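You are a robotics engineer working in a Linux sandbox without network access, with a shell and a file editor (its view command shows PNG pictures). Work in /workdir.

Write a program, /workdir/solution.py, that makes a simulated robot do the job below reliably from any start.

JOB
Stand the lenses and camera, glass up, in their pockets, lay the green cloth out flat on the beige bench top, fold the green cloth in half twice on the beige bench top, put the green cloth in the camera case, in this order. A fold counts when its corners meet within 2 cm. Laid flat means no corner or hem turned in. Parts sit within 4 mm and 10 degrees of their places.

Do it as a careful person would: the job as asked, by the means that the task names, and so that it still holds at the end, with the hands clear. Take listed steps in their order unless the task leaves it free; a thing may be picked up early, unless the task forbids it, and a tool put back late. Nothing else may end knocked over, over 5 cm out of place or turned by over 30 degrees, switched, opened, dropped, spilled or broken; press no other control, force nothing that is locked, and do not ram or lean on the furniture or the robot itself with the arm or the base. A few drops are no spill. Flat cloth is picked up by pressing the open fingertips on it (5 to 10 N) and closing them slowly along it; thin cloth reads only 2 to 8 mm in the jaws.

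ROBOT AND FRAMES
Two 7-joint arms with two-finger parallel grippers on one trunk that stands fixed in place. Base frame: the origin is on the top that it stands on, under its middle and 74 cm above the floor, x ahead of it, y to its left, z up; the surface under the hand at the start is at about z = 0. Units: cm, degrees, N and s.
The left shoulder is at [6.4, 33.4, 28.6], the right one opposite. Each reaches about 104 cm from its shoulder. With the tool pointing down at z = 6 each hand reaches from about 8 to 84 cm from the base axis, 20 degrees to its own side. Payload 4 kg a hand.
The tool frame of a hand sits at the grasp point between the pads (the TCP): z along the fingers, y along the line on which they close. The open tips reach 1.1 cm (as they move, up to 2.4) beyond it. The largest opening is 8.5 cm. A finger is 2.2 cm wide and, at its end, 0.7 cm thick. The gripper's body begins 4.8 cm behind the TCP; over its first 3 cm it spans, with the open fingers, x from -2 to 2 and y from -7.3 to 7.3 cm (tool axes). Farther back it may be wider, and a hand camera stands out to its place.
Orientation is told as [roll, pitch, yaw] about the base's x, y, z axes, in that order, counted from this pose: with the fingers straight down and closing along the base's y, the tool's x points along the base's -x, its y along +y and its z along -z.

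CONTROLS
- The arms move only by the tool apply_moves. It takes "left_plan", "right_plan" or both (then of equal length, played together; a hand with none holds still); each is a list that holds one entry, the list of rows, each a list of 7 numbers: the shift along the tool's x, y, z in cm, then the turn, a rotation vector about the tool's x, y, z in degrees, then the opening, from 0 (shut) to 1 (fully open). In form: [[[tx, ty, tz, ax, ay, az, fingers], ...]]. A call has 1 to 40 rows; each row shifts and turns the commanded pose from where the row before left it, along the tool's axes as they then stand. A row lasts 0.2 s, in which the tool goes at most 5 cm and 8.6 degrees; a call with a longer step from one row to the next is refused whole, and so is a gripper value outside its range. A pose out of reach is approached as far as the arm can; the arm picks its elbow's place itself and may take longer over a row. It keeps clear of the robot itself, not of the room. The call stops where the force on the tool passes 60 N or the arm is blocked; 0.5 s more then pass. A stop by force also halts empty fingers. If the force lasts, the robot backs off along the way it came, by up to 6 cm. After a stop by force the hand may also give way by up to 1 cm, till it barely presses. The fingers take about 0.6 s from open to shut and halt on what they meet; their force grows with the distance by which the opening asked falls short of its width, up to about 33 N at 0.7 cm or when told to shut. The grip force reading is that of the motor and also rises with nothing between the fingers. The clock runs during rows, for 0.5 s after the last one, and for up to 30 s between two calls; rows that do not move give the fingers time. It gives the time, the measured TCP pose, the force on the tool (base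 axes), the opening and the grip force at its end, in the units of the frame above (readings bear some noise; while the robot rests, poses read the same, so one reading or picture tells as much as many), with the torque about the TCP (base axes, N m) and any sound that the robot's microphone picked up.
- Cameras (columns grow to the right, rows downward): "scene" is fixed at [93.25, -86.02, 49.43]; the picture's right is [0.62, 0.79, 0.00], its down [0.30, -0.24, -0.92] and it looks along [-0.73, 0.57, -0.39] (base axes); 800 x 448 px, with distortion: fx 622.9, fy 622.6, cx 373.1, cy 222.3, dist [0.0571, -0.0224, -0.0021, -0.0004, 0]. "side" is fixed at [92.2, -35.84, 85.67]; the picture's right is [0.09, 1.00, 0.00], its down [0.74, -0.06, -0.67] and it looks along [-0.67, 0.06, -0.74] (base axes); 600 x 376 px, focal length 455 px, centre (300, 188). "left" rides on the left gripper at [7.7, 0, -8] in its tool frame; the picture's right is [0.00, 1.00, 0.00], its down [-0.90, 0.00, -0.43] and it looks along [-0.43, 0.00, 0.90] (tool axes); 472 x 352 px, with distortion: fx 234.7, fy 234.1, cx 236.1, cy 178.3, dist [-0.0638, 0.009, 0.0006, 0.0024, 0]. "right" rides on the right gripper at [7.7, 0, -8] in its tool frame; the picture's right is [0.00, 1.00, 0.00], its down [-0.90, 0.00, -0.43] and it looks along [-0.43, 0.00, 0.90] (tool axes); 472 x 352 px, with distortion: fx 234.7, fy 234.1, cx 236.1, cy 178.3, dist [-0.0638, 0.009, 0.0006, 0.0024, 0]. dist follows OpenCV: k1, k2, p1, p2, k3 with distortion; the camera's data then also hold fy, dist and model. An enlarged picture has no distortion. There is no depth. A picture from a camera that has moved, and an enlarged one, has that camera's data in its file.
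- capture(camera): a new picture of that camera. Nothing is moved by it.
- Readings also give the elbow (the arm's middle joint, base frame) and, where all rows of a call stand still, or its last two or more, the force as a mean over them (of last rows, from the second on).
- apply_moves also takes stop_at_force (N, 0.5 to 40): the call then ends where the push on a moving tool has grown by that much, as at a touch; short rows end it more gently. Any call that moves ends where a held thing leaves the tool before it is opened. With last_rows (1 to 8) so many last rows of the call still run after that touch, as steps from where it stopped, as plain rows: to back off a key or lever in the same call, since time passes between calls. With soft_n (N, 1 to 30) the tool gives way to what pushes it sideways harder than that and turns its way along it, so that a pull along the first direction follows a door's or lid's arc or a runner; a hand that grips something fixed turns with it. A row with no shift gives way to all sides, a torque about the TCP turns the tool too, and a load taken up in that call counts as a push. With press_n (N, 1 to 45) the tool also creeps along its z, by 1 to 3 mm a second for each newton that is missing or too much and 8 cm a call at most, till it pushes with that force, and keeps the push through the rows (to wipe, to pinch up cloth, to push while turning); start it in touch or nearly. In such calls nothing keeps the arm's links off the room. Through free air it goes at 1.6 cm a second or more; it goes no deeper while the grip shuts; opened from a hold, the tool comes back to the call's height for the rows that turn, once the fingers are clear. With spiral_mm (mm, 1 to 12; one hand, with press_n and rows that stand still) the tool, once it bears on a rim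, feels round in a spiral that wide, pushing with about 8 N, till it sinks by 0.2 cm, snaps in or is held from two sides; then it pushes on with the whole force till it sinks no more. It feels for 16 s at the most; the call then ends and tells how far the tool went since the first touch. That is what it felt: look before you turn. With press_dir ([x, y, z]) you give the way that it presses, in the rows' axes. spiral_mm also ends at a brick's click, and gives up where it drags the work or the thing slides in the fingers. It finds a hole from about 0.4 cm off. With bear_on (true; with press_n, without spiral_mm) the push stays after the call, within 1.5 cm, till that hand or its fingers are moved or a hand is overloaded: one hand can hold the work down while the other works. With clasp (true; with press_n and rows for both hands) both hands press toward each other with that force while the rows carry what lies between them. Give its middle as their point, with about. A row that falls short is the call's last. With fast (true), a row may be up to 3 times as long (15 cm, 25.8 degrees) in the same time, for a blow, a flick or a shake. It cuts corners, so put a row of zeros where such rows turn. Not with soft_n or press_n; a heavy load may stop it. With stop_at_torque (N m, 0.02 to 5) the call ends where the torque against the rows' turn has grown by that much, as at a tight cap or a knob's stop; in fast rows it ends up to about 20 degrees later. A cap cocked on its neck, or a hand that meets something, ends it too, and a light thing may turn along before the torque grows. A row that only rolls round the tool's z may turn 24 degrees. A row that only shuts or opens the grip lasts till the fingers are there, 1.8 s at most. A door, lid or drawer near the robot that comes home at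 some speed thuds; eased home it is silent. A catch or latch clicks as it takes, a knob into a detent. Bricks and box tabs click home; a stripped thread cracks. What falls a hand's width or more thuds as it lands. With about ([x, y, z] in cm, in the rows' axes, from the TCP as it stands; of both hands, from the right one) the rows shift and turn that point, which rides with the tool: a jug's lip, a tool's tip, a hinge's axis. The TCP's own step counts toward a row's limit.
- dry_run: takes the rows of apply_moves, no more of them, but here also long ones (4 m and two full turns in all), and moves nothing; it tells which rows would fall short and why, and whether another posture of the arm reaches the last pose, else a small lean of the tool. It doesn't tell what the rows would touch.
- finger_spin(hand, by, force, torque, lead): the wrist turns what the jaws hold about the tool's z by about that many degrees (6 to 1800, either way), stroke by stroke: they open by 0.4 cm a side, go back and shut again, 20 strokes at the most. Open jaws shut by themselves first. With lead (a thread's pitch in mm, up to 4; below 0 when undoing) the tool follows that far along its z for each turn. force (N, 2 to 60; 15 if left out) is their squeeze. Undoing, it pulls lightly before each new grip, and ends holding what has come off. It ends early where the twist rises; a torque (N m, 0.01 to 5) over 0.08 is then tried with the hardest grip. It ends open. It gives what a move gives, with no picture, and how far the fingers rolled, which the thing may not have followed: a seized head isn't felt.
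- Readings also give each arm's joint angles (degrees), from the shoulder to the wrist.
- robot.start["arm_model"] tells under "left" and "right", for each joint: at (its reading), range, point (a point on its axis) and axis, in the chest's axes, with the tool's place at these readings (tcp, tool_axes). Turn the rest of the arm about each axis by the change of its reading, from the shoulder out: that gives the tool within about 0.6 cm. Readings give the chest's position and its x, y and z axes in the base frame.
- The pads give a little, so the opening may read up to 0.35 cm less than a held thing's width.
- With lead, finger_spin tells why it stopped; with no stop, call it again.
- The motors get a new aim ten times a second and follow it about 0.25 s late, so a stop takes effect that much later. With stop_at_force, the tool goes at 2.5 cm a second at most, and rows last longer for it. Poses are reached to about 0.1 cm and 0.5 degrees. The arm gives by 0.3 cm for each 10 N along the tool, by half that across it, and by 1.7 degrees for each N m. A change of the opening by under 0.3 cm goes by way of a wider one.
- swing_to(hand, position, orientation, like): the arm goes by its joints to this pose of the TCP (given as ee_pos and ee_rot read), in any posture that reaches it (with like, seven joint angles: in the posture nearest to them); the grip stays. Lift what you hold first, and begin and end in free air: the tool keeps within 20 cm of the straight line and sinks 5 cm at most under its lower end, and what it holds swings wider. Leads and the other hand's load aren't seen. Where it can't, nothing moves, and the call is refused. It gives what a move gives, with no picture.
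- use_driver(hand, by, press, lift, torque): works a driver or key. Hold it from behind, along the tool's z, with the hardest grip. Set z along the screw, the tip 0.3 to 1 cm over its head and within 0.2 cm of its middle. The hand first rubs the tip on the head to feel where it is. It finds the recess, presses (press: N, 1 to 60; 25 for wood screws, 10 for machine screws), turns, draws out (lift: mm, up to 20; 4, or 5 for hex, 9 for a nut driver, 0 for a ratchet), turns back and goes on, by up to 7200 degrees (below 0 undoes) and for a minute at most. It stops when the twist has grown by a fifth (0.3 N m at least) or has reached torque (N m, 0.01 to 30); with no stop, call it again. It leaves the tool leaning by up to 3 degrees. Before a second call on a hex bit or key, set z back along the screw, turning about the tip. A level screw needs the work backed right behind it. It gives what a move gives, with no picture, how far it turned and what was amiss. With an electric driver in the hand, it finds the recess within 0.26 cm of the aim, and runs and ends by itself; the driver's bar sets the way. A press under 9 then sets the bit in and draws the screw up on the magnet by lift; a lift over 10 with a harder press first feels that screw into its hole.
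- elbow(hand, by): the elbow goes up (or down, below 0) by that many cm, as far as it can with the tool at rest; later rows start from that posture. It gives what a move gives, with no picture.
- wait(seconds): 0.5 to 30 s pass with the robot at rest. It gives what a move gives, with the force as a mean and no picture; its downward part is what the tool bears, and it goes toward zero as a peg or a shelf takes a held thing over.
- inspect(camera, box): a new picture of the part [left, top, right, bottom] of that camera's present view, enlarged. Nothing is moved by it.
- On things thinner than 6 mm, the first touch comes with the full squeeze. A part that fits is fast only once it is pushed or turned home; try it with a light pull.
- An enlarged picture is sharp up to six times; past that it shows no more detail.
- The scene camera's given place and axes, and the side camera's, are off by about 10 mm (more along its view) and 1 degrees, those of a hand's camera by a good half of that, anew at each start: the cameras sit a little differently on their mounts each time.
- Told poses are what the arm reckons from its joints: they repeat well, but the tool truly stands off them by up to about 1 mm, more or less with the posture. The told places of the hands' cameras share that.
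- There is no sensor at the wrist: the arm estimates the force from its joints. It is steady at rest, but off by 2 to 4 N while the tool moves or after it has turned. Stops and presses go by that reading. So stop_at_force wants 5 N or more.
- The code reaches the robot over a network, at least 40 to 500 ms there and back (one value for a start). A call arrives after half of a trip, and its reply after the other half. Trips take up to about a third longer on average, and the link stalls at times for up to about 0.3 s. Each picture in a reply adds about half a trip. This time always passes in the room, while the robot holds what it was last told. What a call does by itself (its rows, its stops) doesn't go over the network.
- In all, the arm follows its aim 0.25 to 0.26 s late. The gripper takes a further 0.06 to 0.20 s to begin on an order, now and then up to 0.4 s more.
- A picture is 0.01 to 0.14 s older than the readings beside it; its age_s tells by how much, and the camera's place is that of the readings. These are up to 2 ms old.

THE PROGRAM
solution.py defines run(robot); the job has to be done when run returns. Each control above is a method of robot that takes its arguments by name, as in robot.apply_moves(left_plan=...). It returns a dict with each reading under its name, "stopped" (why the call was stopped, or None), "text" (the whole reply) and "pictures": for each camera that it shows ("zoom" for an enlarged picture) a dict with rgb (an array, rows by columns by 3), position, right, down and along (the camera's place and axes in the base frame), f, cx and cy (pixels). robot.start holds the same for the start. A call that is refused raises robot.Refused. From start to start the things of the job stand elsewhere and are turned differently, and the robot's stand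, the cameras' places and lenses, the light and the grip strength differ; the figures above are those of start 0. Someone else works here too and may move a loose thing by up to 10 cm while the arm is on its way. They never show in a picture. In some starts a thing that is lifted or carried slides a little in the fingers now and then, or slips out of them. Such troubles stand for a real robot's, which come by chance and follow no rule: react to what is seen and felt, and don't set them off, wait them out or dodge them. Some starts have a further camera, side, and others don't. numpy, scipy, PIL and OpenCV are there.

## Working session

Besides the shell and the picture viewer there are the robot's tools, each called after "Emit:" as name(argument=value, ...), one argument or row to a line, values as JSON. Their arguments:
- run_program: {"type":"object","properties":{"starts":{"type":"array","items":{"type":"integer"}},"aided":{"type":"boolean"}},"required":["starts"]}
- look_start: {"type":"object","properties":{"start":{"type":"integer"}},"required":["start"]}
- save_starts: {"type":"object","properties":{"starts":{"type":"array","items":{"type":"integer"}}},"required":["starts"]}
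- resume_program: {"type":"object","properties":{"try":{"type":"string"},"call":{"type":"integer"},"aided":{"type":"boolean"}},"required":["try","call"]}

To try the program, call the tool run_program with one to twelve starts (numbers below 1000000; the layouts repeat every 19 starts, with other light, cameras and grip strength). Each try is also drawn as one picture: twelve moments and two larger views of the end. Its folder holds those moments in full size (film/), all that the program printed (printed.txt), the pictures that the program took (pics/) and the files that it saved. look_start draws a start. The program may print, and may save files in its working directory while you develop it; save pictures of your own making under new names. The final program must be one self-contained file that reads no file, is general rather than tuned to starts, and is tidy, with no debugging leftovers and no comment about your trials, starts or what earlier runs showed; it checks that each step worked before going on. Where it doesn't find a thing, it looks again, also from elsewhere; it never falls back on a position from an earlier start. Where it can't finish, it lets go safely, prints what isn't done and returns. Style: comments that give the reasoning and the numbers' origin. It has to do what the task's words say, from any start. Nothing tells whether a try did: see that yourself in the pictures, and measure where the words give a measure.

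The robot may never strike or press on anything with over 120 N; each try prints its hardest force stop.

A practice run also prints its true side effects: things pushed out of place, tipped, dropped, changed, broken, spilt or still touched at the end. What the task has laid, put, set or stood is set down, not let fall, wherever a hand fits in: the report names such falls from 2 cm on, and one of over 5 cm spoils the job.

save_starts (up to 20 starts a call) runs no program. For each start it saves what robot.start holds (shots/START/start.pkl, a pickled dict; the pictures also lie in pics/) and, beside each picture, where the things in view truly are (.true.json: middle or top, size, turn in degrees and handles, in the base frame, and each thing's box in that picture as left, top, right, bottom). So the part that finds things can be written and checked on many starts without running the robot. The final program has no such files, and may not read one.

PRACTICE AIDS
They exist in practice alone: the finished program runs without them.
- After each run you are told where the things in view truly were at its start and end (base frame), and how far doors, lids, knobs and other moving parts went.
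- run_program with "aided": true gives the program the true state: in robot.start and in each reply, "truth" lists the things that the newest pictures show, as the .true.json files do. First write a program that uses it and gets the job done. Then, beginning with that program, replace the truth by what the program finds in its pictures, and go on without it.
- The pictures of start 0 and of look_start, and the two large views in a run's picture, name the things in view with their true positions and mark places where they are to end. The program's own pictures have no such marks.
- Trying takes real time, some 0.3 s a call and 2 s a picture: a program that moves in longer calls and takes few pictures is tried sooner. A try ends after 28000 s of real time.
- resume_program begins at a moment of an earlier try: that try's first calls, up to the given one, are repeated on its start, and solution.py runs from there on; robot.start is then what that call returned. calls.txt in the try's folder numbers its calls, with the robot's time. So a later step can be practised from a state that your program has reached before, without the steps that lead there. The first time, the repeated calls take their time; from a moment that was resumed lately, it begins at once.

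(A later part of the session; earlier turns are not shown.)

```bash
cd /workdir; cat src/e_scene.py src/f_stow.py src/i_main.py
```

```text
# ---------------------------------------------------------------- what stands where

class Relief:
    """The heights of everything on the bench, on a raster."""

    LOW, HIGH, STEP = np.array([-15.0, -100.0]), np.array([95.0, 100.0]), 0.2

    def __init__(self, case, parts):
        grid = plane_grid(self.LOW, self.HIGH, self.STEP, 0)
        self.heights = case.height(grid).astype(np.float32)
        for part in sorted(parts, key=lambda part: np.vstack(part.bodies())[:, 2].max()):
            corners = np.vstack(part.bodies())
            cv2.fillConvexPoly(self.heights, cv2.convexHull(self.cells(corners)[:, ::-1].copy()),
                               corners[:, 2].max())
        self.wall_y = case.board.origin[1] + 63  # on the left, at the bench's end
        self.widened = {}

    def cells(self, points):
        cells = np.round((points[..., :2] - self.LOW) / self.STEP).astype(np.int32)
        return np.clip(cells, 0, np.array(self.heights.shape, np.int32) - 1)

    def room(self, points, margin):
        """How far the lowest of these points is above whatever stands within margin of it."""
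        if margin not in self.widened:
            size = 2 * round(margin / self.STEP) + 1
            self.widened[margin] = cv2.dilate(self.heights,
                                              cv2.getStructuringElement(cv2.MORPH_ELLIPSE, (size, size)))
        return (points[:, 2] - self.widened[margin][tuple(self.cells(points).T)]).min()

    def cramped(self, points):
        """Whether any of these points comes near the wall, the trunk or an arm's column."""
        columns = np.array([np.zeros(3), *map(shoulder, HANDS)])
        return points[:, 1].max() > self.wall_y - 3 or length((points[:, None] - columns)[..., :2]).min() < 8


def posed(points, pose):
    return pose[0] + points @ pose[1].T


def raised(pose, by):
    return pose[0] + by * UP, pose[1]


def low_way(hand, start, end, points, relief, spare):
    """Poses from start to above end, just so high that these points, which ride with the tool,
    pass spare cm over and beside everything. The way bends round the arm's own column."""
    poses = between(hand, start, end, np.linspace(0, 1, 41))
    spokes = np.array([at_height(p - WRIST * axes[:, 2] - shoulder(hand), 0) for p, axes in poses])
    lack = np.maximum(min(length(spokes[0]), length(spokes[-1]), 32) - length(spokes), 0)
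    poses = [(p + push, axes) for (p, axes), push in zip(poses, lack[:, None] * unit(spokes))]
    needed = [pose[0][2] + spare - relief.room(posed(points, pose), spare) for pose in poses]
    level = max((z for z, (p, _) in zip(needed, poses) if z > p[2]), default=0)
    return [(at_height(p, max(p[2], z)), axes)
            for z, (p, axes) in zip([level] * 6 + needed[-1:], poses[::8] + poses[-1:])]


class Scene:
    """What is known of the bench, and the ways across it."""

    def __init__(self, rig):
        self.rig = rig
        self.case = None
        self.parts = {}

    def relief(self, without=None):
        return Relief(self.case, [part for name, part in self.parts.items() if name != without])

    def travel(self, hand, pose, opening=FULL_OPENING, other_stays=False):
        """Takes the empty hand to a pose, or as far above it as clears everything by 1.6 cm. The other
        arm makes way if it has to and its fingers are open."""
        rig, other = self.rig, OTHER[hand]
        if length(rig.pose(hand)[0] - pose[0]) + length(turn_between(rig.pose(hand)[1], pose[1])) < 1:
            return
        points = np.vstack([hand_skin(opening), hand_skin(round(rig.width(hand), 1))])
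        relief = self.relief()
        p, axes = rig.pose(hand)
        way = [(p, axes)]
        if axes[2, 0] > 0.5 and axes[:, 2] @ unit(at_height(p - shoulder(hand), 0)) > 0.6:
            # A wrist that is bent back comes forward the way it went.
            way += low_way(hand, way[0], easy_pose(hand, p, tool_axes(easy_yaw(hand, p))), points, relief, 1.6)
        way += low_way(hand, way[-1], pose, points, relief, 1.6)
        if rig.opening[other] > 0 and not other_stays:
            balls = arm_balls(other, *rig.pose(other), rig.width(other))
            if min(clearance(arm_balls(hand, *step, opening), balls) for step in way[2:]) < 2:
                self.park(other, other_stays=True)
        rig.glide({hand: way[1:2] + [(*step, opening) for step in way[2:]]}, rest=1)
        rig.raise_elbow(hand)

    def park(self, hand, other_stays=False):
        """Takes a hand to its own side, out of the other's way and sight."""
        y = self.case.origin[1]
        p = np.array([33, max(y + 50, 40) if hand == "left" else min(y - 45, -35), 36.0])
        self.travel(hand, (p, tool_axes(easy_yaw(hand, p))), other_stays=other_stays)

    def look_at(self, hand, target, distance, slant=0.0, toward=0.0, twist=0.0, points=None):
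        self.travel(hand, viewpoint(hand, target, distance, slant, toward, twist))
        return self.rig.look(hand, points)

    def get_bearings(self):
        """Unwinds the wrists, finds the case, and calibrates each hand's camera on its foam."""
        rig = self.rig
        rig.swing("right", np.array([40, -45, 40.0]), tool_axes(180))
        rig.swing("left", np.array([43, 12, 40.0]), tool_axes(180))
        self.case = self.search_case("left")
        for hand in ("right", "left"):
            self.park(OTHER[hand])
            for _ in range(3):
                if self.calibrate(hand):
                    break
                self.case = self.search_case(hand)
            else:
                raise Trouble(f"the {hand} camera's pictures of the case don't agree")

    def search_case(self, hand):
        first = 12 if self.case is None else self.case.origin[1]
        for y in (first, first - 15, first + 15):
            self.rig.glide({hand: [easy_pose(hand, np.array([43, y, 37.6]), tool_axes(180))]}, rest=1)
            case = find_case(self.rig.look(hand))
            if case:
                return case
        raise Trouble("the case isn't to be seen")

    def calibrate(self, hand):
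        rig, strip = self.rig, self.case.strip()
        outward = bearing(strip.mean(axis=0) - shoulder(hand))
        views, pad_views = [], []
        for way in ((25, 22, outward + 90, -70), (34, 0, 0, 0), (25, 22, outward - 90, 70)):
            self.travel(hand, viewpoint(hand, strip.mean(axis=0), *way), 4.0)
            views.append(rig.look(hand, strip))
            pad_views.append(rig.look(hand, posed(box_points([0, 0, 0.5], [1.2, 3.8, 2.0]), rig.pose(hand))))
        rig.mount[hand][:] = 0
        case, share = fit_case(views, [find_strip(view, self.case) for view in views],
                               mounts=[rig.mount[hand]], pad_views=pad_views)
        trace("calibrated", hand, case.pose, share, rig.mount[hand])
        if share < 0.6:
            rig.mount[hand][:] = 0
            return False
        self.case = case
        return True

    def seat(self, name):
        """The part as it stands in its pocket."""
        return Part(name, self.case.pocket(name) + SHAPES[name][1] / 2 * UP, self.case.axes)

    def seated(self, name):
        """Whether the part was last seen in its pocket, inside the job's 4 mm and 10 degrees."""
        part = self.parts.get(name)
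        return part is not None and length(part.middle - self.seat(name).middle) < 0.35 and part.tilt < 8

    def follow_case(self, case):
        """Takes a new measure of the case; what sits in its pockets has gone along."""
        seated = list(filter(self.seated, SHAPES))
        case.board = self.case.board
        self.case = case
        self.parts.update({name: self.seat(name) for name in seated})

    def measure_case(self, hand):
        """Finds the case again from above, also if it was moved. The grip stays."""
        rig = self.rig
        for enough in (0.87, 0.8, 0.7):  # the long sides alone make up 0.77
            strip = self.case.strip()
            self.travel(hand, viewpoint(hand, strip.mean(axis=0), 27, 15, 180), rig.opening[hand])
            view = rig.look(hand, strip)
            case, share = max((fit_case([view], [guess], self.parts.values())
                               for guess in (self.case, find_strip(view, self.case))), key=lambda fit: fit[1])
            trace("case", case.pose, share)
            if share > enough:
                return self.follow_case(case)
            self.follow_case(self.search_case(hand))
        raise Trouble("the pockets aren't to be seen")

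    def check_pockets(self, hand):
        """Measures the parts believed to be in their pockets, and forgets those that aren't there."""
        self.rig.move({hand: [(*raised(self.rig.pose(hand), 2), FULL_OPENING)]})
        self.measure_case(hand)
        for name in list(filter(self.seated, SHAPES)):
            seat = self.seat(name)
            view = self.rig.look(hand, box_points(seat.middle + UP, 3.0))
            # Held upright and at the seat's height, one that leans or stands high shows off to one side.
            self.parts[name], share = refit_part(
                seat, view, self.hiding(view, seat),
                lambda part: 10 * np.r_[part.middle[2] - seat.middle[2], 2 * part.axis[:2]],
                all_round(0.15), (0.15, 0.12))
            trace("pocket", name, self.parts[name].middle - seat.middle, self.parts[name].tilt, share)
            if share < 0.72 or not self.seated(name):
                del self.parts[name]

    def hiding(self, view, part):
        """A mask of where the fingers, nearer parts or a pocket's walls hide this part."""
        distance = length(part.middle - view.eye)
        mask = view.fingers() | view.cover(
            body for other in self.parts.values() for body in other.bodies()
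            if other.name != part.name and length(other.middle - view.eye) < distance)
        if within(self.case.to_own(part.middle), *Case.FOAM):
            points = part.to_base(1.15 * skin(part.name, 0.3)[0])
            if points[:, 2].min() < Case.FOAM_Z - 1:
                mask |= 1 - view.cover([points[points[:, 2] > Case.FOAM_Z + 0.3]])
        return mask


# ---------------------------------------------------------------- standing the parts in their pockets

Grip = collections.namedtuple("Grip", "pose width spin slant")
Shift = collections.namedtuple("Shift", "cost hand part grip opening goal goal_pose bent_back")


def follow(pose, old, new):
    """The tool pose that stands to the part new as pose stands to old."""
    if old.name == CAMERA:
        turned = new.axes @ old.axes.T
    else:  # a lens is the same all round
        turned = turn(np.cross(old.axis, new.axis), np.degrees(np.arccos(min(old.axis @ new.axis, 1))))
    return new.middle + turned @ (pose[0] - old.middle), turned @ pose[1]


def grips(part):
    """The ways to hold a part across its axis: spun about it, and slanted from it."""
    if part.name == CAMERA:
        spins = np.arange(0, 360, 90)
    else:
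        spins = bearing(part.axes[2]) + np.arange(0, 360, 15)  # the first closes level
    for spin in spins:
        width = 2 * (CAMERA_HALF_LENGTH if part.name == CAMERA and spin % 180 else part.radius)
        for slant in (0, 12, -12, 24, -24, 50, 56, 62, 90, -90, 145):
            own = turn(UP, spin) @ turn([0, 1, 0], slant) @ DOWN
            cos, sin = abs(own[2, 2]), abs(own[2, 0])
            # The axis crosses the pads at depth under the glass; the tips reach on beyond it.
            if abs(slant) < 30:  # the pads' corners stay 0.35 cm off the foam once it is seated
                beyond = 0.8
                depth = min(Case.POCKET_Z + part.height - Case.FOAM_Z - 0.35, 2.6) - beyond * cos - 1.1 * sin
            else:  # and 0.3 cm off the bench while it lies
                beyond = np.clip((part.radius - 0.3 - 1.1 * cos) / sin, 0.3, 1.0)
                depth = part.height / 2 - 0.2
            p = (part.height / 2 - depth) * UP + (beyond - tip_reach(width)) * own[:, 2]
            yield Grip((part.to_base(p), part.axes @ own), width, spin, slant)


def pose_cost(hand, pose, opening, relief, bent_back=False):
    """Small for an easy pose with room all round the hand, 100 or more for an impossible one."""
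    load = strain(hand, *pose, bent_back)
    if load > 1.05:
        return 100.0
    points = posed(hand_skin(opening), pose)
    if relief.room(points, 0.2) < 0.15 or relief.cramped(points):
        return 100.0
    return (2 * load + 60 * max(load - 0.92, 0) + 4 * (relief.room(points, 0.6) < 0.15)
            + 1.5 * (relief.room(points, 1.2) < 0.15))


class Stowing:
    """Stands the lenses and the camera in their pockets."""

    def __init__(self, scene):
        self.scene, self.rig = scene, scene.rig
        self.failures = collections.Counter()
        self.held = self.held_at = None  # the part in the fingers, and the tool's pose when it was there

    def run(self):
        scene, shift, focus = self.scene, None, None
        for _ in range(16):  # four parts, each stood up first, and as many tries again
            try:
                if focus is not None:
                    let_go(self.rig)
                if shift and (focus is not None or scene.seated(shift.part.name)):
                    scene.check_pockets(shift.hand)
                if len(scene.parts) < len(SHAPES):
                    self.search(shift.goal.middle if shift and focus is None else focus)
                focus = None
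                shifts = [self.plan(part) for name, part in scene.parts.items() if not scene.seated(name)]
                if not any(shifts):
                    return
                # Far pockets first, so that nothing is carried over a filled one.
                shift = min(filter(None, shifts),
                            key=lambda shift: shift.cost + 3 * list(SHAPES).index(shift.part.name))
                self.carry_out(shift)
            except Trouble as trouble:
                print(f"Looking again: {trouble}")
                focus = at_height(self.rig.pose(shift.hand if shift else "left")[0], 2)
                scene.parts = {name: part for name, part in scene.parts.items() if scene.seated(name)}
                if shift:
                    self.failures[shift.part.name, shift.hand, shift.grip.slant] += 1

    def search(self, focus):
        """Looks for the missing parts: round focus if given, beside the case, then farther off."""
        scene = self.scene
        spots = [scene.case.to_base([x, y, 2]) for x, y in ((4, 22), (2, 0), (0, 42), (2, -25), (-14, 15))]
        for spot in spots if focus is None else [focus, *spots]:
            hand = "left" if spot[1] > -20 else "right"
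            scene.park(OTHER[hand])
            views = [scene.look_at(hand, spot, 33, 24, toward, twist)
                     for toward, twist in ((-80, 50), (180, 0), (80, -50))]
            missing = [name for name in SHAPES if name not in scene.parts]
            scene.parts.update(find_parts(missing, views, scene.case, (max(spot[0] - 26, 8), spot[1] - 20),
                                          (58, spot[1] + 20), scene.parts.values()))
            trace("found", {name: (part.middle, round(part.tilt)) for name, part in scene.parts.items()})
            if len(scene.parts) == len(SHAPES):
                return

    def plan(self, part):
        """The best way to take a part to its pocket; failing that, to put it on a free spot in a
        handier pose; or None."""
        case, relief = self.scene.case, self.scene.relief(without=part.name)
        picks = []
        for hand, grip in itertools.product(HANDS, grips(part)):
            cost, opening = min((pose_cost(hand, grip.pose, grip.width + spare, relief) + fine, grip.width + spare)
                                for spare, fine in ((2.2, 0), (1.2, 1)))
            if cost < 100:
                cost += abs(grip.slant) / 8 + 4 * self.failures[part.name, hand, grip.slant]
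                picks.append((cost, hand, grip, opening))
        picks.sort(key=lambda pick: pick[0])

        def shift(pick, spot, yaw, pitch):
            cost, hand, grip, opening = pick
            axes = turn(UP, yaw) @ turn([0, 1, 0], pitch) @ DOWN
            held = part.carried(grip.pose, (np.zeros(3), axes))
            goal = Part(part.name, spot - UP * (skin(part.name, 0.6)[0] @ held.axes[2]).min(), held.axes)
            pose = goal.middle - held.middle, axes
            cost += pose_cost(hand, pose, grip.width + 1.2, relief, pitch > 30) + length(spot - part.middle) / 15
            # One that has to lie is handiest with its glass away from the robot.
            cost += (goal.tilt > 45) * (30 - 10 * goal.axis[0])
            return Shift(cost, hand, part, grip, opening, goal, pose, bool(pitch > 30))

        shifts = [shift(pick, case.pocket(part.name), case.pose[2] + pick[2].spin + yaw, pick[2].slant)
                  for pick in picks if abs(pick[2].slant) < 30
                  for yaw in range(0, 360, 180 if part.name == CAMERA else 20)]
        if all(option.cost >= 100 for option in shifts):
            shifts = [shift(pick, spot, easy_yaw(pick[1], spot) + yaw, pitch)
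                      for spot in self.free_spots(relief) for pick in picks[:10]
                      for pitch in pick[2].slant - np.array([-90, 0, 90]) if -30 < pitch < 65
                      for yaw in ((0,) if pitch > 30 else (-90, -45, 0, 45, 90))]
        return min((option for option in shifts if option.cost < 100), key=lambda option: option.cost,
                   default=None)

    def free_spots(self, relief):
        """Level spots in and beside the case, with room for the hand round them."""
        case = self.scene.case
        for spot in case.to_base(plane_grid((-3, -21), (13, 34), 3.0, 0).reshape(-1, 3)):
            ground = case.height(spot + circle(2.9, 0, 12))
            spot[2] = ground.max()
            if np.ptp(ground) == 0 and relief.room(spot[None], 4.6) > -1.0 and spot[0] < 50:
                yield spot

    def carry_out(self, shift):
        scene, rig, hand, goal = self.scene, self.rig, shift.hand, shift.goal
        trace("shift", goal.name, hand, shift.cost, shift.grip.slant, shift.opening, goal.middle)
        scene.park(OTHER[hand])
        self.pick_up(shift)
        del scene.parts[goal.name]
        if shift.bent_back:
            self.carry(hand, (shift.goal_pose[0], tool_axes(easy_yaw(hand, goal.middle))))
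        if within(scene.case.to_own(goal.middle), *Case.FOAM):
            goal = self.insert(shift)
        else:
            self.carry(hand, shift.goal_pose)
            if self.lower(hand, goal, 0.0) > 1.0:
                raise Trouble(f"something is in the way of the {goal.name}")
        rig.move({hand: [(*rig.pose(hand), rig.width(hand) + 1.3)]}, speed=4, rest=1)
        rig.move({hand: [raised(rig.pose(hand), 4.5)]}, speed=8)
        scene.parts[goal.name] = goal

    def load(self, hand):
        """The held part, in the base frame."""
        return self.held.carried(self.held_at, self.rig.pose(hand))

    def pick_up(self, shift):
        """Takes a last look from just above the part and grips it."""
        scene, rig, hand, part = self.scene, self.rig, shift.hand, shift.part
        scene.travel(hand, raised(shift.grip.pose, 3.0), shift.opening)
        view = rig.look(hand, box_points(part.middle, 3.2))
        seen, share = refit_part(part, view, scene.hiding(view, part), on_support(scene.case), all_round(0.35))
        trace("close", seen.middle, seen.middle - part.middle, seen.tilt, share)
        if share < 0.65 or seen.axis @ part.axis < 0.9:
            raise Trouble(f"the {part.name} isn't where it was")
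        pose = follow(shift.grip.pose, part, seen)
        rig.glide({hand: [(at_height(pose[0], rig.pose(hand)[0][2] - 0.5), pose[1]), pose]},
                  speed=2.5, stop_at_force=9)
        rig.move({hand: [(*pose, shift.grip.width - 1.2)]}, speed=4, rest=2)
        if not -0.6 < rig.width(hand) - shift.grip.width < 0.25:
            raise Trouble(f"the fingers didn't close on the {part.name}")
        self.held, self.held_at = seen, pose

    def carry(self, hand, pose):
        """Takes the held part to above a pose. Carried low, it falls little if it slips."""
        rig = self.rig
        p, axes = rig.pose(hand)
        points = np.vstack([hand_skin(round(rig.width(hand), 1)), (np.vstack(self.load(hand).bodies()) - p) @ axes])
        rig.glide({hand: low_way(hand, (p, axes), pose, points, self.scene.relief(), 1.4)}, speed=12, rest=1)
        rig.raise_elbow(hand)

    def measure_held(self, hand):
        """Finds where the part really is in the fingers. It can slide and swivel between the pads,
        mostly downward, but stays midway between them and square to them."""
        held = self.load(hand)
        view = self.rig.look(hand, box_points(held.middle, 3.2))
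        across = view.tool[1][:, 1]
        level = np.cross(across, UP)

        def pads(part):
            off = part.middle - held.middle
            return [3 * off @ across, 2 * off @ level, 0.5 * off[2], 6 * part.axis @ across]

        starts = [np.r_[side * level - down * UP, swivel * across] for down in (0, 0.4, 0.8, 1.3)
                  for side, swivel in ((0, 0), (0, -1.2), (0, 1.2), (0.4, 0), (-0.4, 0))]
        seen, share = refit_part(held, view, view.fingers(), pads, starts)
        trace("held", seen.middle, seen.middle - held.middle, seen.tilt, share)
        if share < 0.6:
            raise Trouble(f"the {held.name} has turned in the fingers")
        self.held, self.held_at = seen, view.tool

    def lower(self, hand, goal, depth):
        """Lowers the held part to goal, which lies in a hole of that depth, till it meets something.
        Gives how far (cm) it stays above."""
        rig = self.rig
        self.measure_held(hand)
        pose = follow(rig.pose(hand), self.held, goal)
        mouth = raised(pose, depth + 0.5)
        rig.glide({hand: [raised(mouth, max(rig.pose(hand)[0][2] - mouth[0][2], 0)), mouth]}, speed=6, rest=1)
        rig.move({hand: [raised(pose, -0.1)]}, speed=2, stop_at_force=9)
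        if rig.width(hand) < rig.opening[hand] + 0.5:
            raise Trouble(f"the {goal.name} has slipped out")
        if depth and abs(rig.pose(hand)[0][2] - pose[0][2] - depth) < 0.4:  # it sits on the rim
            rig.move({hand: [rig.pose(hand)]}, press_n=9, spiral_mm=3, press_dir=(-pose[1][2]).tolist())
        trace("short", rig.pose(hand)[0][2] - pose[0][2])
        return rig.pose(hand)[0][2] - pose[0][2]

    def insert(self, shift):
        """Stands the held part in its pocket. Both are measured from one posture just before, so
        that the arm's errors cancel."""
        scene, rig, hand = self.scene, self.rig, shift.hand
        planned_for = scene.case.origin, scene.case.axes

        def goal():
            return shift.goal.carried(planned_for, (scene.case.origin, scene.case.axes))

        for _ in range(3):
            self.carry(hand, follow(shift.goal_pose, shift.goal, goal()))
            case, share = fit_case([rig.look(hand)], [scene.case], [self.load(hand), *scene.parts.values()])
            trace("case near", case.pose, share)
            if share > 0.8 and length(case.pocket(shift.part.name) - scene.case.pocket(shift.part.name)) < 0.6:
                scene.follow_case(case)
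                if self.lower(hand, goal(), Case.FOAM_Z - Case.POCKET_Z) < 0.6:
                    return goal()
            rig.move({hand: [raised(rig.pose(hand), 8)]}, speed=6)
            scene.measure_case(hand)
        raise Trouble(f"the {shift.part.name} doesn't go into its pocket")


def let_go(rig):
    """Lowers whatever a hand holds till it rests, opens the hand and lifts it clear."""
    for hand in HANDS:
        p, axes = rig.pose(hand)
        if rig.width(hand) > rig.opening[hand] + 0.5:
            rig.move({hand: [(at_height(p, 2.0), axes)]}, speed=2.5, stop_at_force=7)
        if rig.opening[hand] < FULL_OPENING:
            rig.move({hand: [(*rig.pose(hand), min(rig.width(hand) + 1.5, FULL_OPENING))]}, speed=4, rest=1)
            rig.move({hand: [raised(rig.pose(hand), 8)]}, speed=10)


# ---------------------------------------------------------------- the job

def run(robot):
    rig = Rig(robot)
    scene = Scene(rig)
    if not attempt(scene.get_bearings):
        print("Nothing is done: the case wasn't found.")
        return
    stowing, folding = Stowing(scene), Folding(scene)
    stowing.run()
    attempt(lambda: let_go(rig))
    if all(map(scene.seated, SHAPES)):
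        folding.run()
        attempt(folding.put_down)
        attempt(lambda: scene.park("left"))
        attempt(lambda: scene.check_pockets("right"))
        stowing.run()  # in case a part has been knocked since
        attempt(lambda: let_go(rig))
    for hand in HANDS:
        attempt(lambda: scene.park(hand))
    undone = [f"standing the {name} in its pocket" for name in SHAPES if not scene.seated(name)]
    undone += ["laying the cloth flat", "the first fold", "the second fold", "putting the cloth in the case"][folding.stage:]
    print("Not done: " + "; ".join(undone) + "." if undone else "All done.")
```

```bash
cd /workdir; cat src/d_clothsee.py; cat dev/dv.py; cat dev/exp17.py; cat dev/exp18.py; cat dev/b.sh
```

```text
# ---------------------------------------------------------------- seeing the cloth

def greenness(view):
    """About 0 on bench, case and robot, 0.2 to 0.4 on the cloth; shadows don't change it."""
    red, green, blue = np.moveaxis((view.smooth - 6) / (view.bench_colour() - 6), 2, 0)
    return np.minimum((green - red) / (green + red), 3 * (green - blue) / (green + blue) + 0.08)


OUTLINE_STEP = 0.2
Tip = collections.namedtuple("Tip", "place inward angle")


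def cloth_rim(view):
    """The pixels round the largest green patch, or None."""
    green = cv2.resize(greenness(view), None, fx=2, fy=2)
    mask = cv2.morphologyEx((green > 0.075).astype(np.uint8), cv2.MORPH_OPEN, np.ones((3, 3)))
    mask = cv2.morphologyEx(mask, cv2.MORPH_CLOSE, np.ones((5, 5)))  # the sheen on a crease is grey
    count, labels = cv2.connectedComponents(mask)
    sure = np.bincount(labels[green > 0.18], minlength=count)
    sure[0] = 0
    if sure.max() < 600:
        return None
    rims, _ = cv2.findContours((labels == sure.argmax()).astype(np.uint8), cv2.RETR_EXTERNAL,
                               cv2.CHAIN_APPROX_NONE)
    return max(rims, key=len)[:, 0] / 2 - 0.25


def top_face(view):
    """The pixels of the largest green patch that no hem crosses; in a close picture each is a dark line."""
    light = np.log(cv2.GaussianBlur(view.smooth[..., 1], (0, 0), 1.0))
    steps = cv2.dilate(cv2.morphologyEx(light, cv2.MORPH_GRADIENT, np.ones((7, 7))), np.ones((5, 5)))
    labels, _ = ndimage.label((steps < 0.12) & (greenness(view) > 0.075))
    return np.argwhere(labels == 1 + np.bincount(labels.ravel(), minlength=2)[1:].argmax())[:, ::-1]


class Outline:
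    """The outline of the lying cloth, anticlockwise, in the base frame."""

    def __init__(self, view, rim, z=0.15):
        self.view = view
        self.cut_off = bool(rim.min() < 1 or np.any(rim > view.size - 2))
        points = ndimage.gaussian_filter1d(view.on_plane(rim, z), 1.2, axis=0, mode="wrap")
        moments = cv2.moments(points[:, :2].astype(np.float32))
        self.area = moments["m00"]
        self.middle = np.array([moments["m10"] / self.area, moments["m01"] / self.area, 0])
        if cv2.contourArea(points[:, :2].astype(np.float32), oriented=True) < 0:
            points = points[::-1]
        run = np.r_[0, np.cumsum(length(np.diff(points, axis=0)))]
        even = np.arange(0, run[-1], OUTLINE_STEP)
        self.points = np.c_[np.interp(even, run, points[:, 0]), np.interp(even, run, points[:, 1]),
                            np.zeros(len(even))]
        _, self.extents, slant = cv2.minAreaRect(self.points[:, :2].astype(np.float32))
        self.slant = (slant + 68) % 90 - 68

    def angles(self, arm):
        """The inner angle at each point between the chords of that length, and its bisector."""
        steps = int(arm / OUTLINE_STEP)
        ahead, back = (np.roll(self.points, k, axis=0) - self.points for k in (-steps, steps))
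        first = np.degrees(np.arctan2(ahead[:, 1], ahead[:, 0]))
        angle = (np.degrees(np.arctan2(back[:, 1], back[:, 0])) - first) % 360
        return angle, first + angle / 2

    def tips(self, bluntest=140):
        """The points that stick out."""
        wide, inward = self.angles(4.0)
        angle = (wide + self.angles(1.2)[0]) / 2
        least = ndimage.minimum_filter1d(angle, int(4.0 / OUTLINE_STEP), mode="wrap")
        return [Tip(self.points[k], inward[k], angle[k])
                for k in np.flatnonzero((angle == least) & (angle < bluntest))]

    def beside(self, place, along=0.0):
        """The point that lies so far along the outline from the one nearest to a place."""
        k = (length(self.points - place).argmin() + round(along / OUTLINE_STEP)) % len(self.points)
        angle, inward = self.angles(2.0)
        return Tip(self.points[k], inward[k], angle[k])

    def shift_in(self, view, spot):
        """How far a closer view has the outline round a spot shifted: by the arms' errors, a few
        mm. Raises Trouble if it shows something else there."""
        grid = plane_grid(spot[:2] - 8, spot[:2] + 8, 0.1, 0.15)
        pixels = view.pixels(grid)
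        usable = view.inside(pixels) & (sample(cv2.dilate(view.fingers(), np.ones((9, 9))), pixels) == 0)
        green = sample(greenness(view), pixels) > 0.075
        before = np.zeros(np.add(green.shape, 20), np.uint8)
        cv2.fillPoly(before, [np.round(160 * (self.points - grid[0, 0] + 1)[:, 1::-1]).astype(np.int32)], 1, shift=4)
        wrong = 0.01 * cv2.matchTemplate(before.astype(np.float32), green.astype(np.float32), cv2.TM_SQDIFF,
                                         mask=usable.astype(np.float32))  # in cm2
        shifts = -plane_grid((-1, -1), (1.05, 1.05), 0.1, 0)
        best = np.unravel_index((wrong + 1.5 * length(shifts)).argmin(), wrong.shape)
        trace("shift_in", shifts[best], wrong[best], 0.01 * usable.sum())
        if wrong[best] > 0.002 * usable.sum():
            raise Trouble("the cloth isn't where it was")
        return shifts[best]

    def farthest(self, way, around=None):
        """The middle of the last 0.8 cm that stick out toward a bearing: of the whole outline, or within
        5 cm of a place. That is 0.4 cm inside a single corner, and between two that nearly meet."""
        away = 0 if around is None else np.maximum(length(self.points - around) - 5, 0)
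        far = self.points @ heading(way) - 10 * away
        return self.points[(far > far.max() - 0.8) & (length(self.points - self.points[far.argmax()]) < 4)].mean(axis=0)

    def corner(self, tip, skip=2.5):
        """The corner in which the two hems at a tip would meet, leaving out their last skip cm."""
        k = length(self.points - tip).argmin()
        stretch = np.arange(skip / OUTLINE_STEP, (skip + 6.5) / OUTLINE_STEP).astype(int)
        hems = [self.points[(k + way * stretch) % len(self.points)] for way in (1, -1)]
        ways = [unit(np.polyfit(stretch, hem, 1)[0]) for hem in hems]
        normals = np.cross(ways, UP)
        place = np.linalg.lstsq(normals, (normals * np.mean(hems, axis=1)).sum(axis=1), rcond=None)[0]
        return Tip(place, bearing(sum(ways)), (bearing(ways[1]) - bearing(ways[0])) % 360)

    def corners(self):
        """The four corners of a cloth that lies about square to the bench: near left, near right,
        far right, far left. Also gives how far the cloth stays from each, which is more than a few
        mm if the corner is turned in."""
        corners = np.array([self.corner(self.farthest(self.slant + diagonal)).place for diagonal in (135, 225, 315, 45)])
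        return corners, length(corners[:, None] - self.points).min(axis=1)

    def waviness(self, corners):
        """How far the outline strays from the straight lines between these corners."""
        polygon = corners[:, :2].astype(np.float32)
        return max(abs(cv2.pointPolygonTest(polygon, (x, y), True)) for x, y, _ in self.points[::3])


def front_edge(view, y):
    """The x at which the pale bench ends and the darker floor shows, or None."""
    grid = plane_grid((45, y - 25), (75, y + 25), 0.2, 0)
    pixels = view.pixels(grid)
    blue = np.log(sample(view.smooth, pixels)[..., 2])
    usable = view.inside(pixels) & (sample(ndimage.maximum_filter(greenness(view), 5), pixels) < 0.075)
    usable = usable[:-6] & usable[6:]
    drop = ((blue[:-6] - blue[6:]) * usable).sum(axis=1) / np.maximum(usable.sum(axis=1), 120)
    return grid[drop.argmax() + 3, 0, 0] if drop.max() > 0.2 else None
import sys,pickle,glob,os
sys.path.insert(0,'/workdir/dev')
for f in sorted(glob.glob('/workdir/src/*.py')): exec(compile(open(f).read(),f,'exec'))
from mont import mont
np.set_printoptions(precision=2,suppress=True,linewidth=200)
def views(run):
    run=glob.glob('/workdir/runs/'+run)[0]; out={}; M={h:np.zeros(6) for h in HANDS}
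    with open(run+'/views.pkl','rb') as f:
        while 1:
            try: d=pickle.load(f)
            except EOFError: break
            d['pic']['rgb']=cv2.imread(run+'/v%03d.png'%d['n'])[:,:,::-1]
            M[d['hand']][:]=d['mount']
            v=View(d['pic'],M[d['hand']],d['pose'][d['hand']],d['width'][d['hand']]); v.d=d; v.n=d['n']; v.truth=d['truth']; out[d['n']]=v
    return out
S6=(3,4,6,7,8,9,10,13,15,16,17,18)
def cal6(s):
    V=views(f'006_start{s}'); cy=V[10].truth['camera case']['centre'][1]
    for ns,pv in (((18,19,21),20),((10,11,13),12)):
        vs=[V[n] for n in ns]; c,e=fit_case(vs,[find_strip(v,Case(36.5,cy,0)) for v in vs],[V[pv].mount],[V[pv]])
    return V,c,e
def ortho(v,c,half,s=10,z=0,img=None):
    X,Y=np.meshgrid(np.arange(-half,half,1/s)+c[0],np.arange(-half,half,1/s)+c[1],indexing='ij')
    uv=v.pixels(np.dstack([X,Y,X*0+z])).astype(np.float32)
    return cv2.remap(v.rgb[:,:,::-1] if img is None else img,uv[...,0],uv[...,1],cv2.INTER_LINEAR)
def dots(im,uv,col=(0,0,255),k=1,r=1):
    for q in np.reshape(uv,(-1,2)):
        if np.all(np.abs(q)<3000): cv2.circle(im,tuple(np.round(((q+.5)*k-.5)*16).astype(int).tolist()),int(16*r),col,-1,cv2.LINE_AA,4)

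_G=Fingers
class Fingers(_G):
    def peek(self,hand='right',at=None):
        self.rig.look(hand,box_points(self.tip(hand)+UP if at is None else at,3.5)); cl()
    def clamp(self,edge):
        log('CLAMP',edge); cl()
        try: _G.clamp(self,edge)
        finally: self.peek()
    def turn_round(self,*a):
        Folding.last='turn'; _G.turn_round(self,*a)
def note(last,s,o):
    t=cl(); c,g=o.corners(); k=np.array(t['own_corners']); D=np.sort(length(k[:,None]-k),axis=1)
    log('SURVEY',last,'->',s,'miss %.1f'%(D[:,1].max() if last=='halve' else D.max()),'area %.0f'%o.area,'gaps',g,'sides',length(c-np.roll(c,-1,0)),'wav %.2f'%o.waviness(c),c[:,:2].round(1).tolist())
_F=Folding
class Folding(_F):
    last='heap'; forced=False
    def hanging(self):
        f=self.fingers
        if self.last in('quarter',): log('HELD',self.last,[f.tip(h).round(2).tolist() for h in HANDS]); f.peek()
    def corner_below(self,hand):
        c=_F.corner_below(self,hand); log('corner',hand,c); cl(); return c
    def judge(self,o):
        s=_F.judge(self,o); note(self.last,s,o)
        T=_t.time()-_T0
        if self.last=='lay_again': self.forced=True
        if not self.forced and s==FLAT and self.last=='shake_out': self.forced=True; s=0; log('Looking again: FORCED')
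        if T>TMAX and s<QUARTERED or s==0 and T>TMAX-600: raise SystemExit
        return s
def _w(n):
    def f(self,*a):
        Folding.last=n; return getattr(_F,n)(self,*a)
    setattr(Folding,n,f)
for n in 'shake_out lay_again halve quarter pack'.split(): _w(n)
def go(robot):
    global KEY
    for t in robot.start.get('truth',[]):
        if 'centre' in t: _TR[t['name']]=t
    KEY=layout(); Folding.INSET=(4,5.5,7)[KEY%3]; log('VARIANT',KEY,Folding.INSET)
    rig=Rig(robot); scene=Scene(rig); scene.get_bearings(); f=Folding(scene)
    f.run(); log('END',f.stage)
TMAX=2200

_G=Fingers
class Fingers(_G):
    def peek(self,hand='right',at=None):
        self.rig.look(hand,box_points(self.tip(hand)+UP if at is None else at,3.5)); cl()
    def clamp(self,edge):
        log('CLAMP',edge); cl()
        try: _G.clamp(self,edge)
        finally: self.peek()
    def turn_round(self,*a):
        Folding.last='turn'; _G.turn_round(self,*a)
def note(last,s,o):
    t=cl(); c,g=o.corners(); k=np.array(t['own_corners']); D=np.sort(length(k[:,None]-k),axis=1)
    log('SURVEY',last,'->',s,'miss %.1f'%(D[:,1].max() if last=='halve' else D.max()),'area %.0f'%o.area,'gaps',g,'sides',length(c-np.roll(c,-1,0)),'wav %.2f'%o.waviness(c),c[:,:2].round(1).tolist())
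_F=Folding
class Folding(_F):
    last='heap'; forced=False
    def hanging(self):
        f=self.fingers
        if self.last in('quarter',): log('HELD',self.last,[f.tip(h).round(2).tolist() for h in HANDS]); f.peek()
    def corner_below(self,hand):
        c=_F.corner_below(self,hand); log('corner',hand,c); cl(); return c
    def judge(self,o):
        s=_F.judge(self,o); note(self.last,s,o)
        T=_t.time()-_T0
        if T>TMAX and s<QUARTERED or s==0 and T>TMAX-600: raise SystemExit
        return s
def _w(n):
    def f(self,*a):
        Folding.last=n; return getattr(_F,n)(self,*a)
    setattr(Folding,n,f)
for n in 'shake_out lay_again halve quarter pack'.split(): _w(n)
def go(robot):
    global KEY
    for t in robot.start.get('truth',[]):
        if 'centre' in t: _TR[t['name']]=t
    KEY=layout(); log('VARIANT',KEY); _run(robot); log('END')
TMAX=4400
#!/bin/sh
cd /workdir; cat src/*.py dev/hook.py dev/resbase.py dev/exp$1.py > solution.py; shift; for a in "$@"; do echo "$a" >> solution.py; done; python3 -c "compile(open('solution.py').read(),'s','exec')"; date +%T
```

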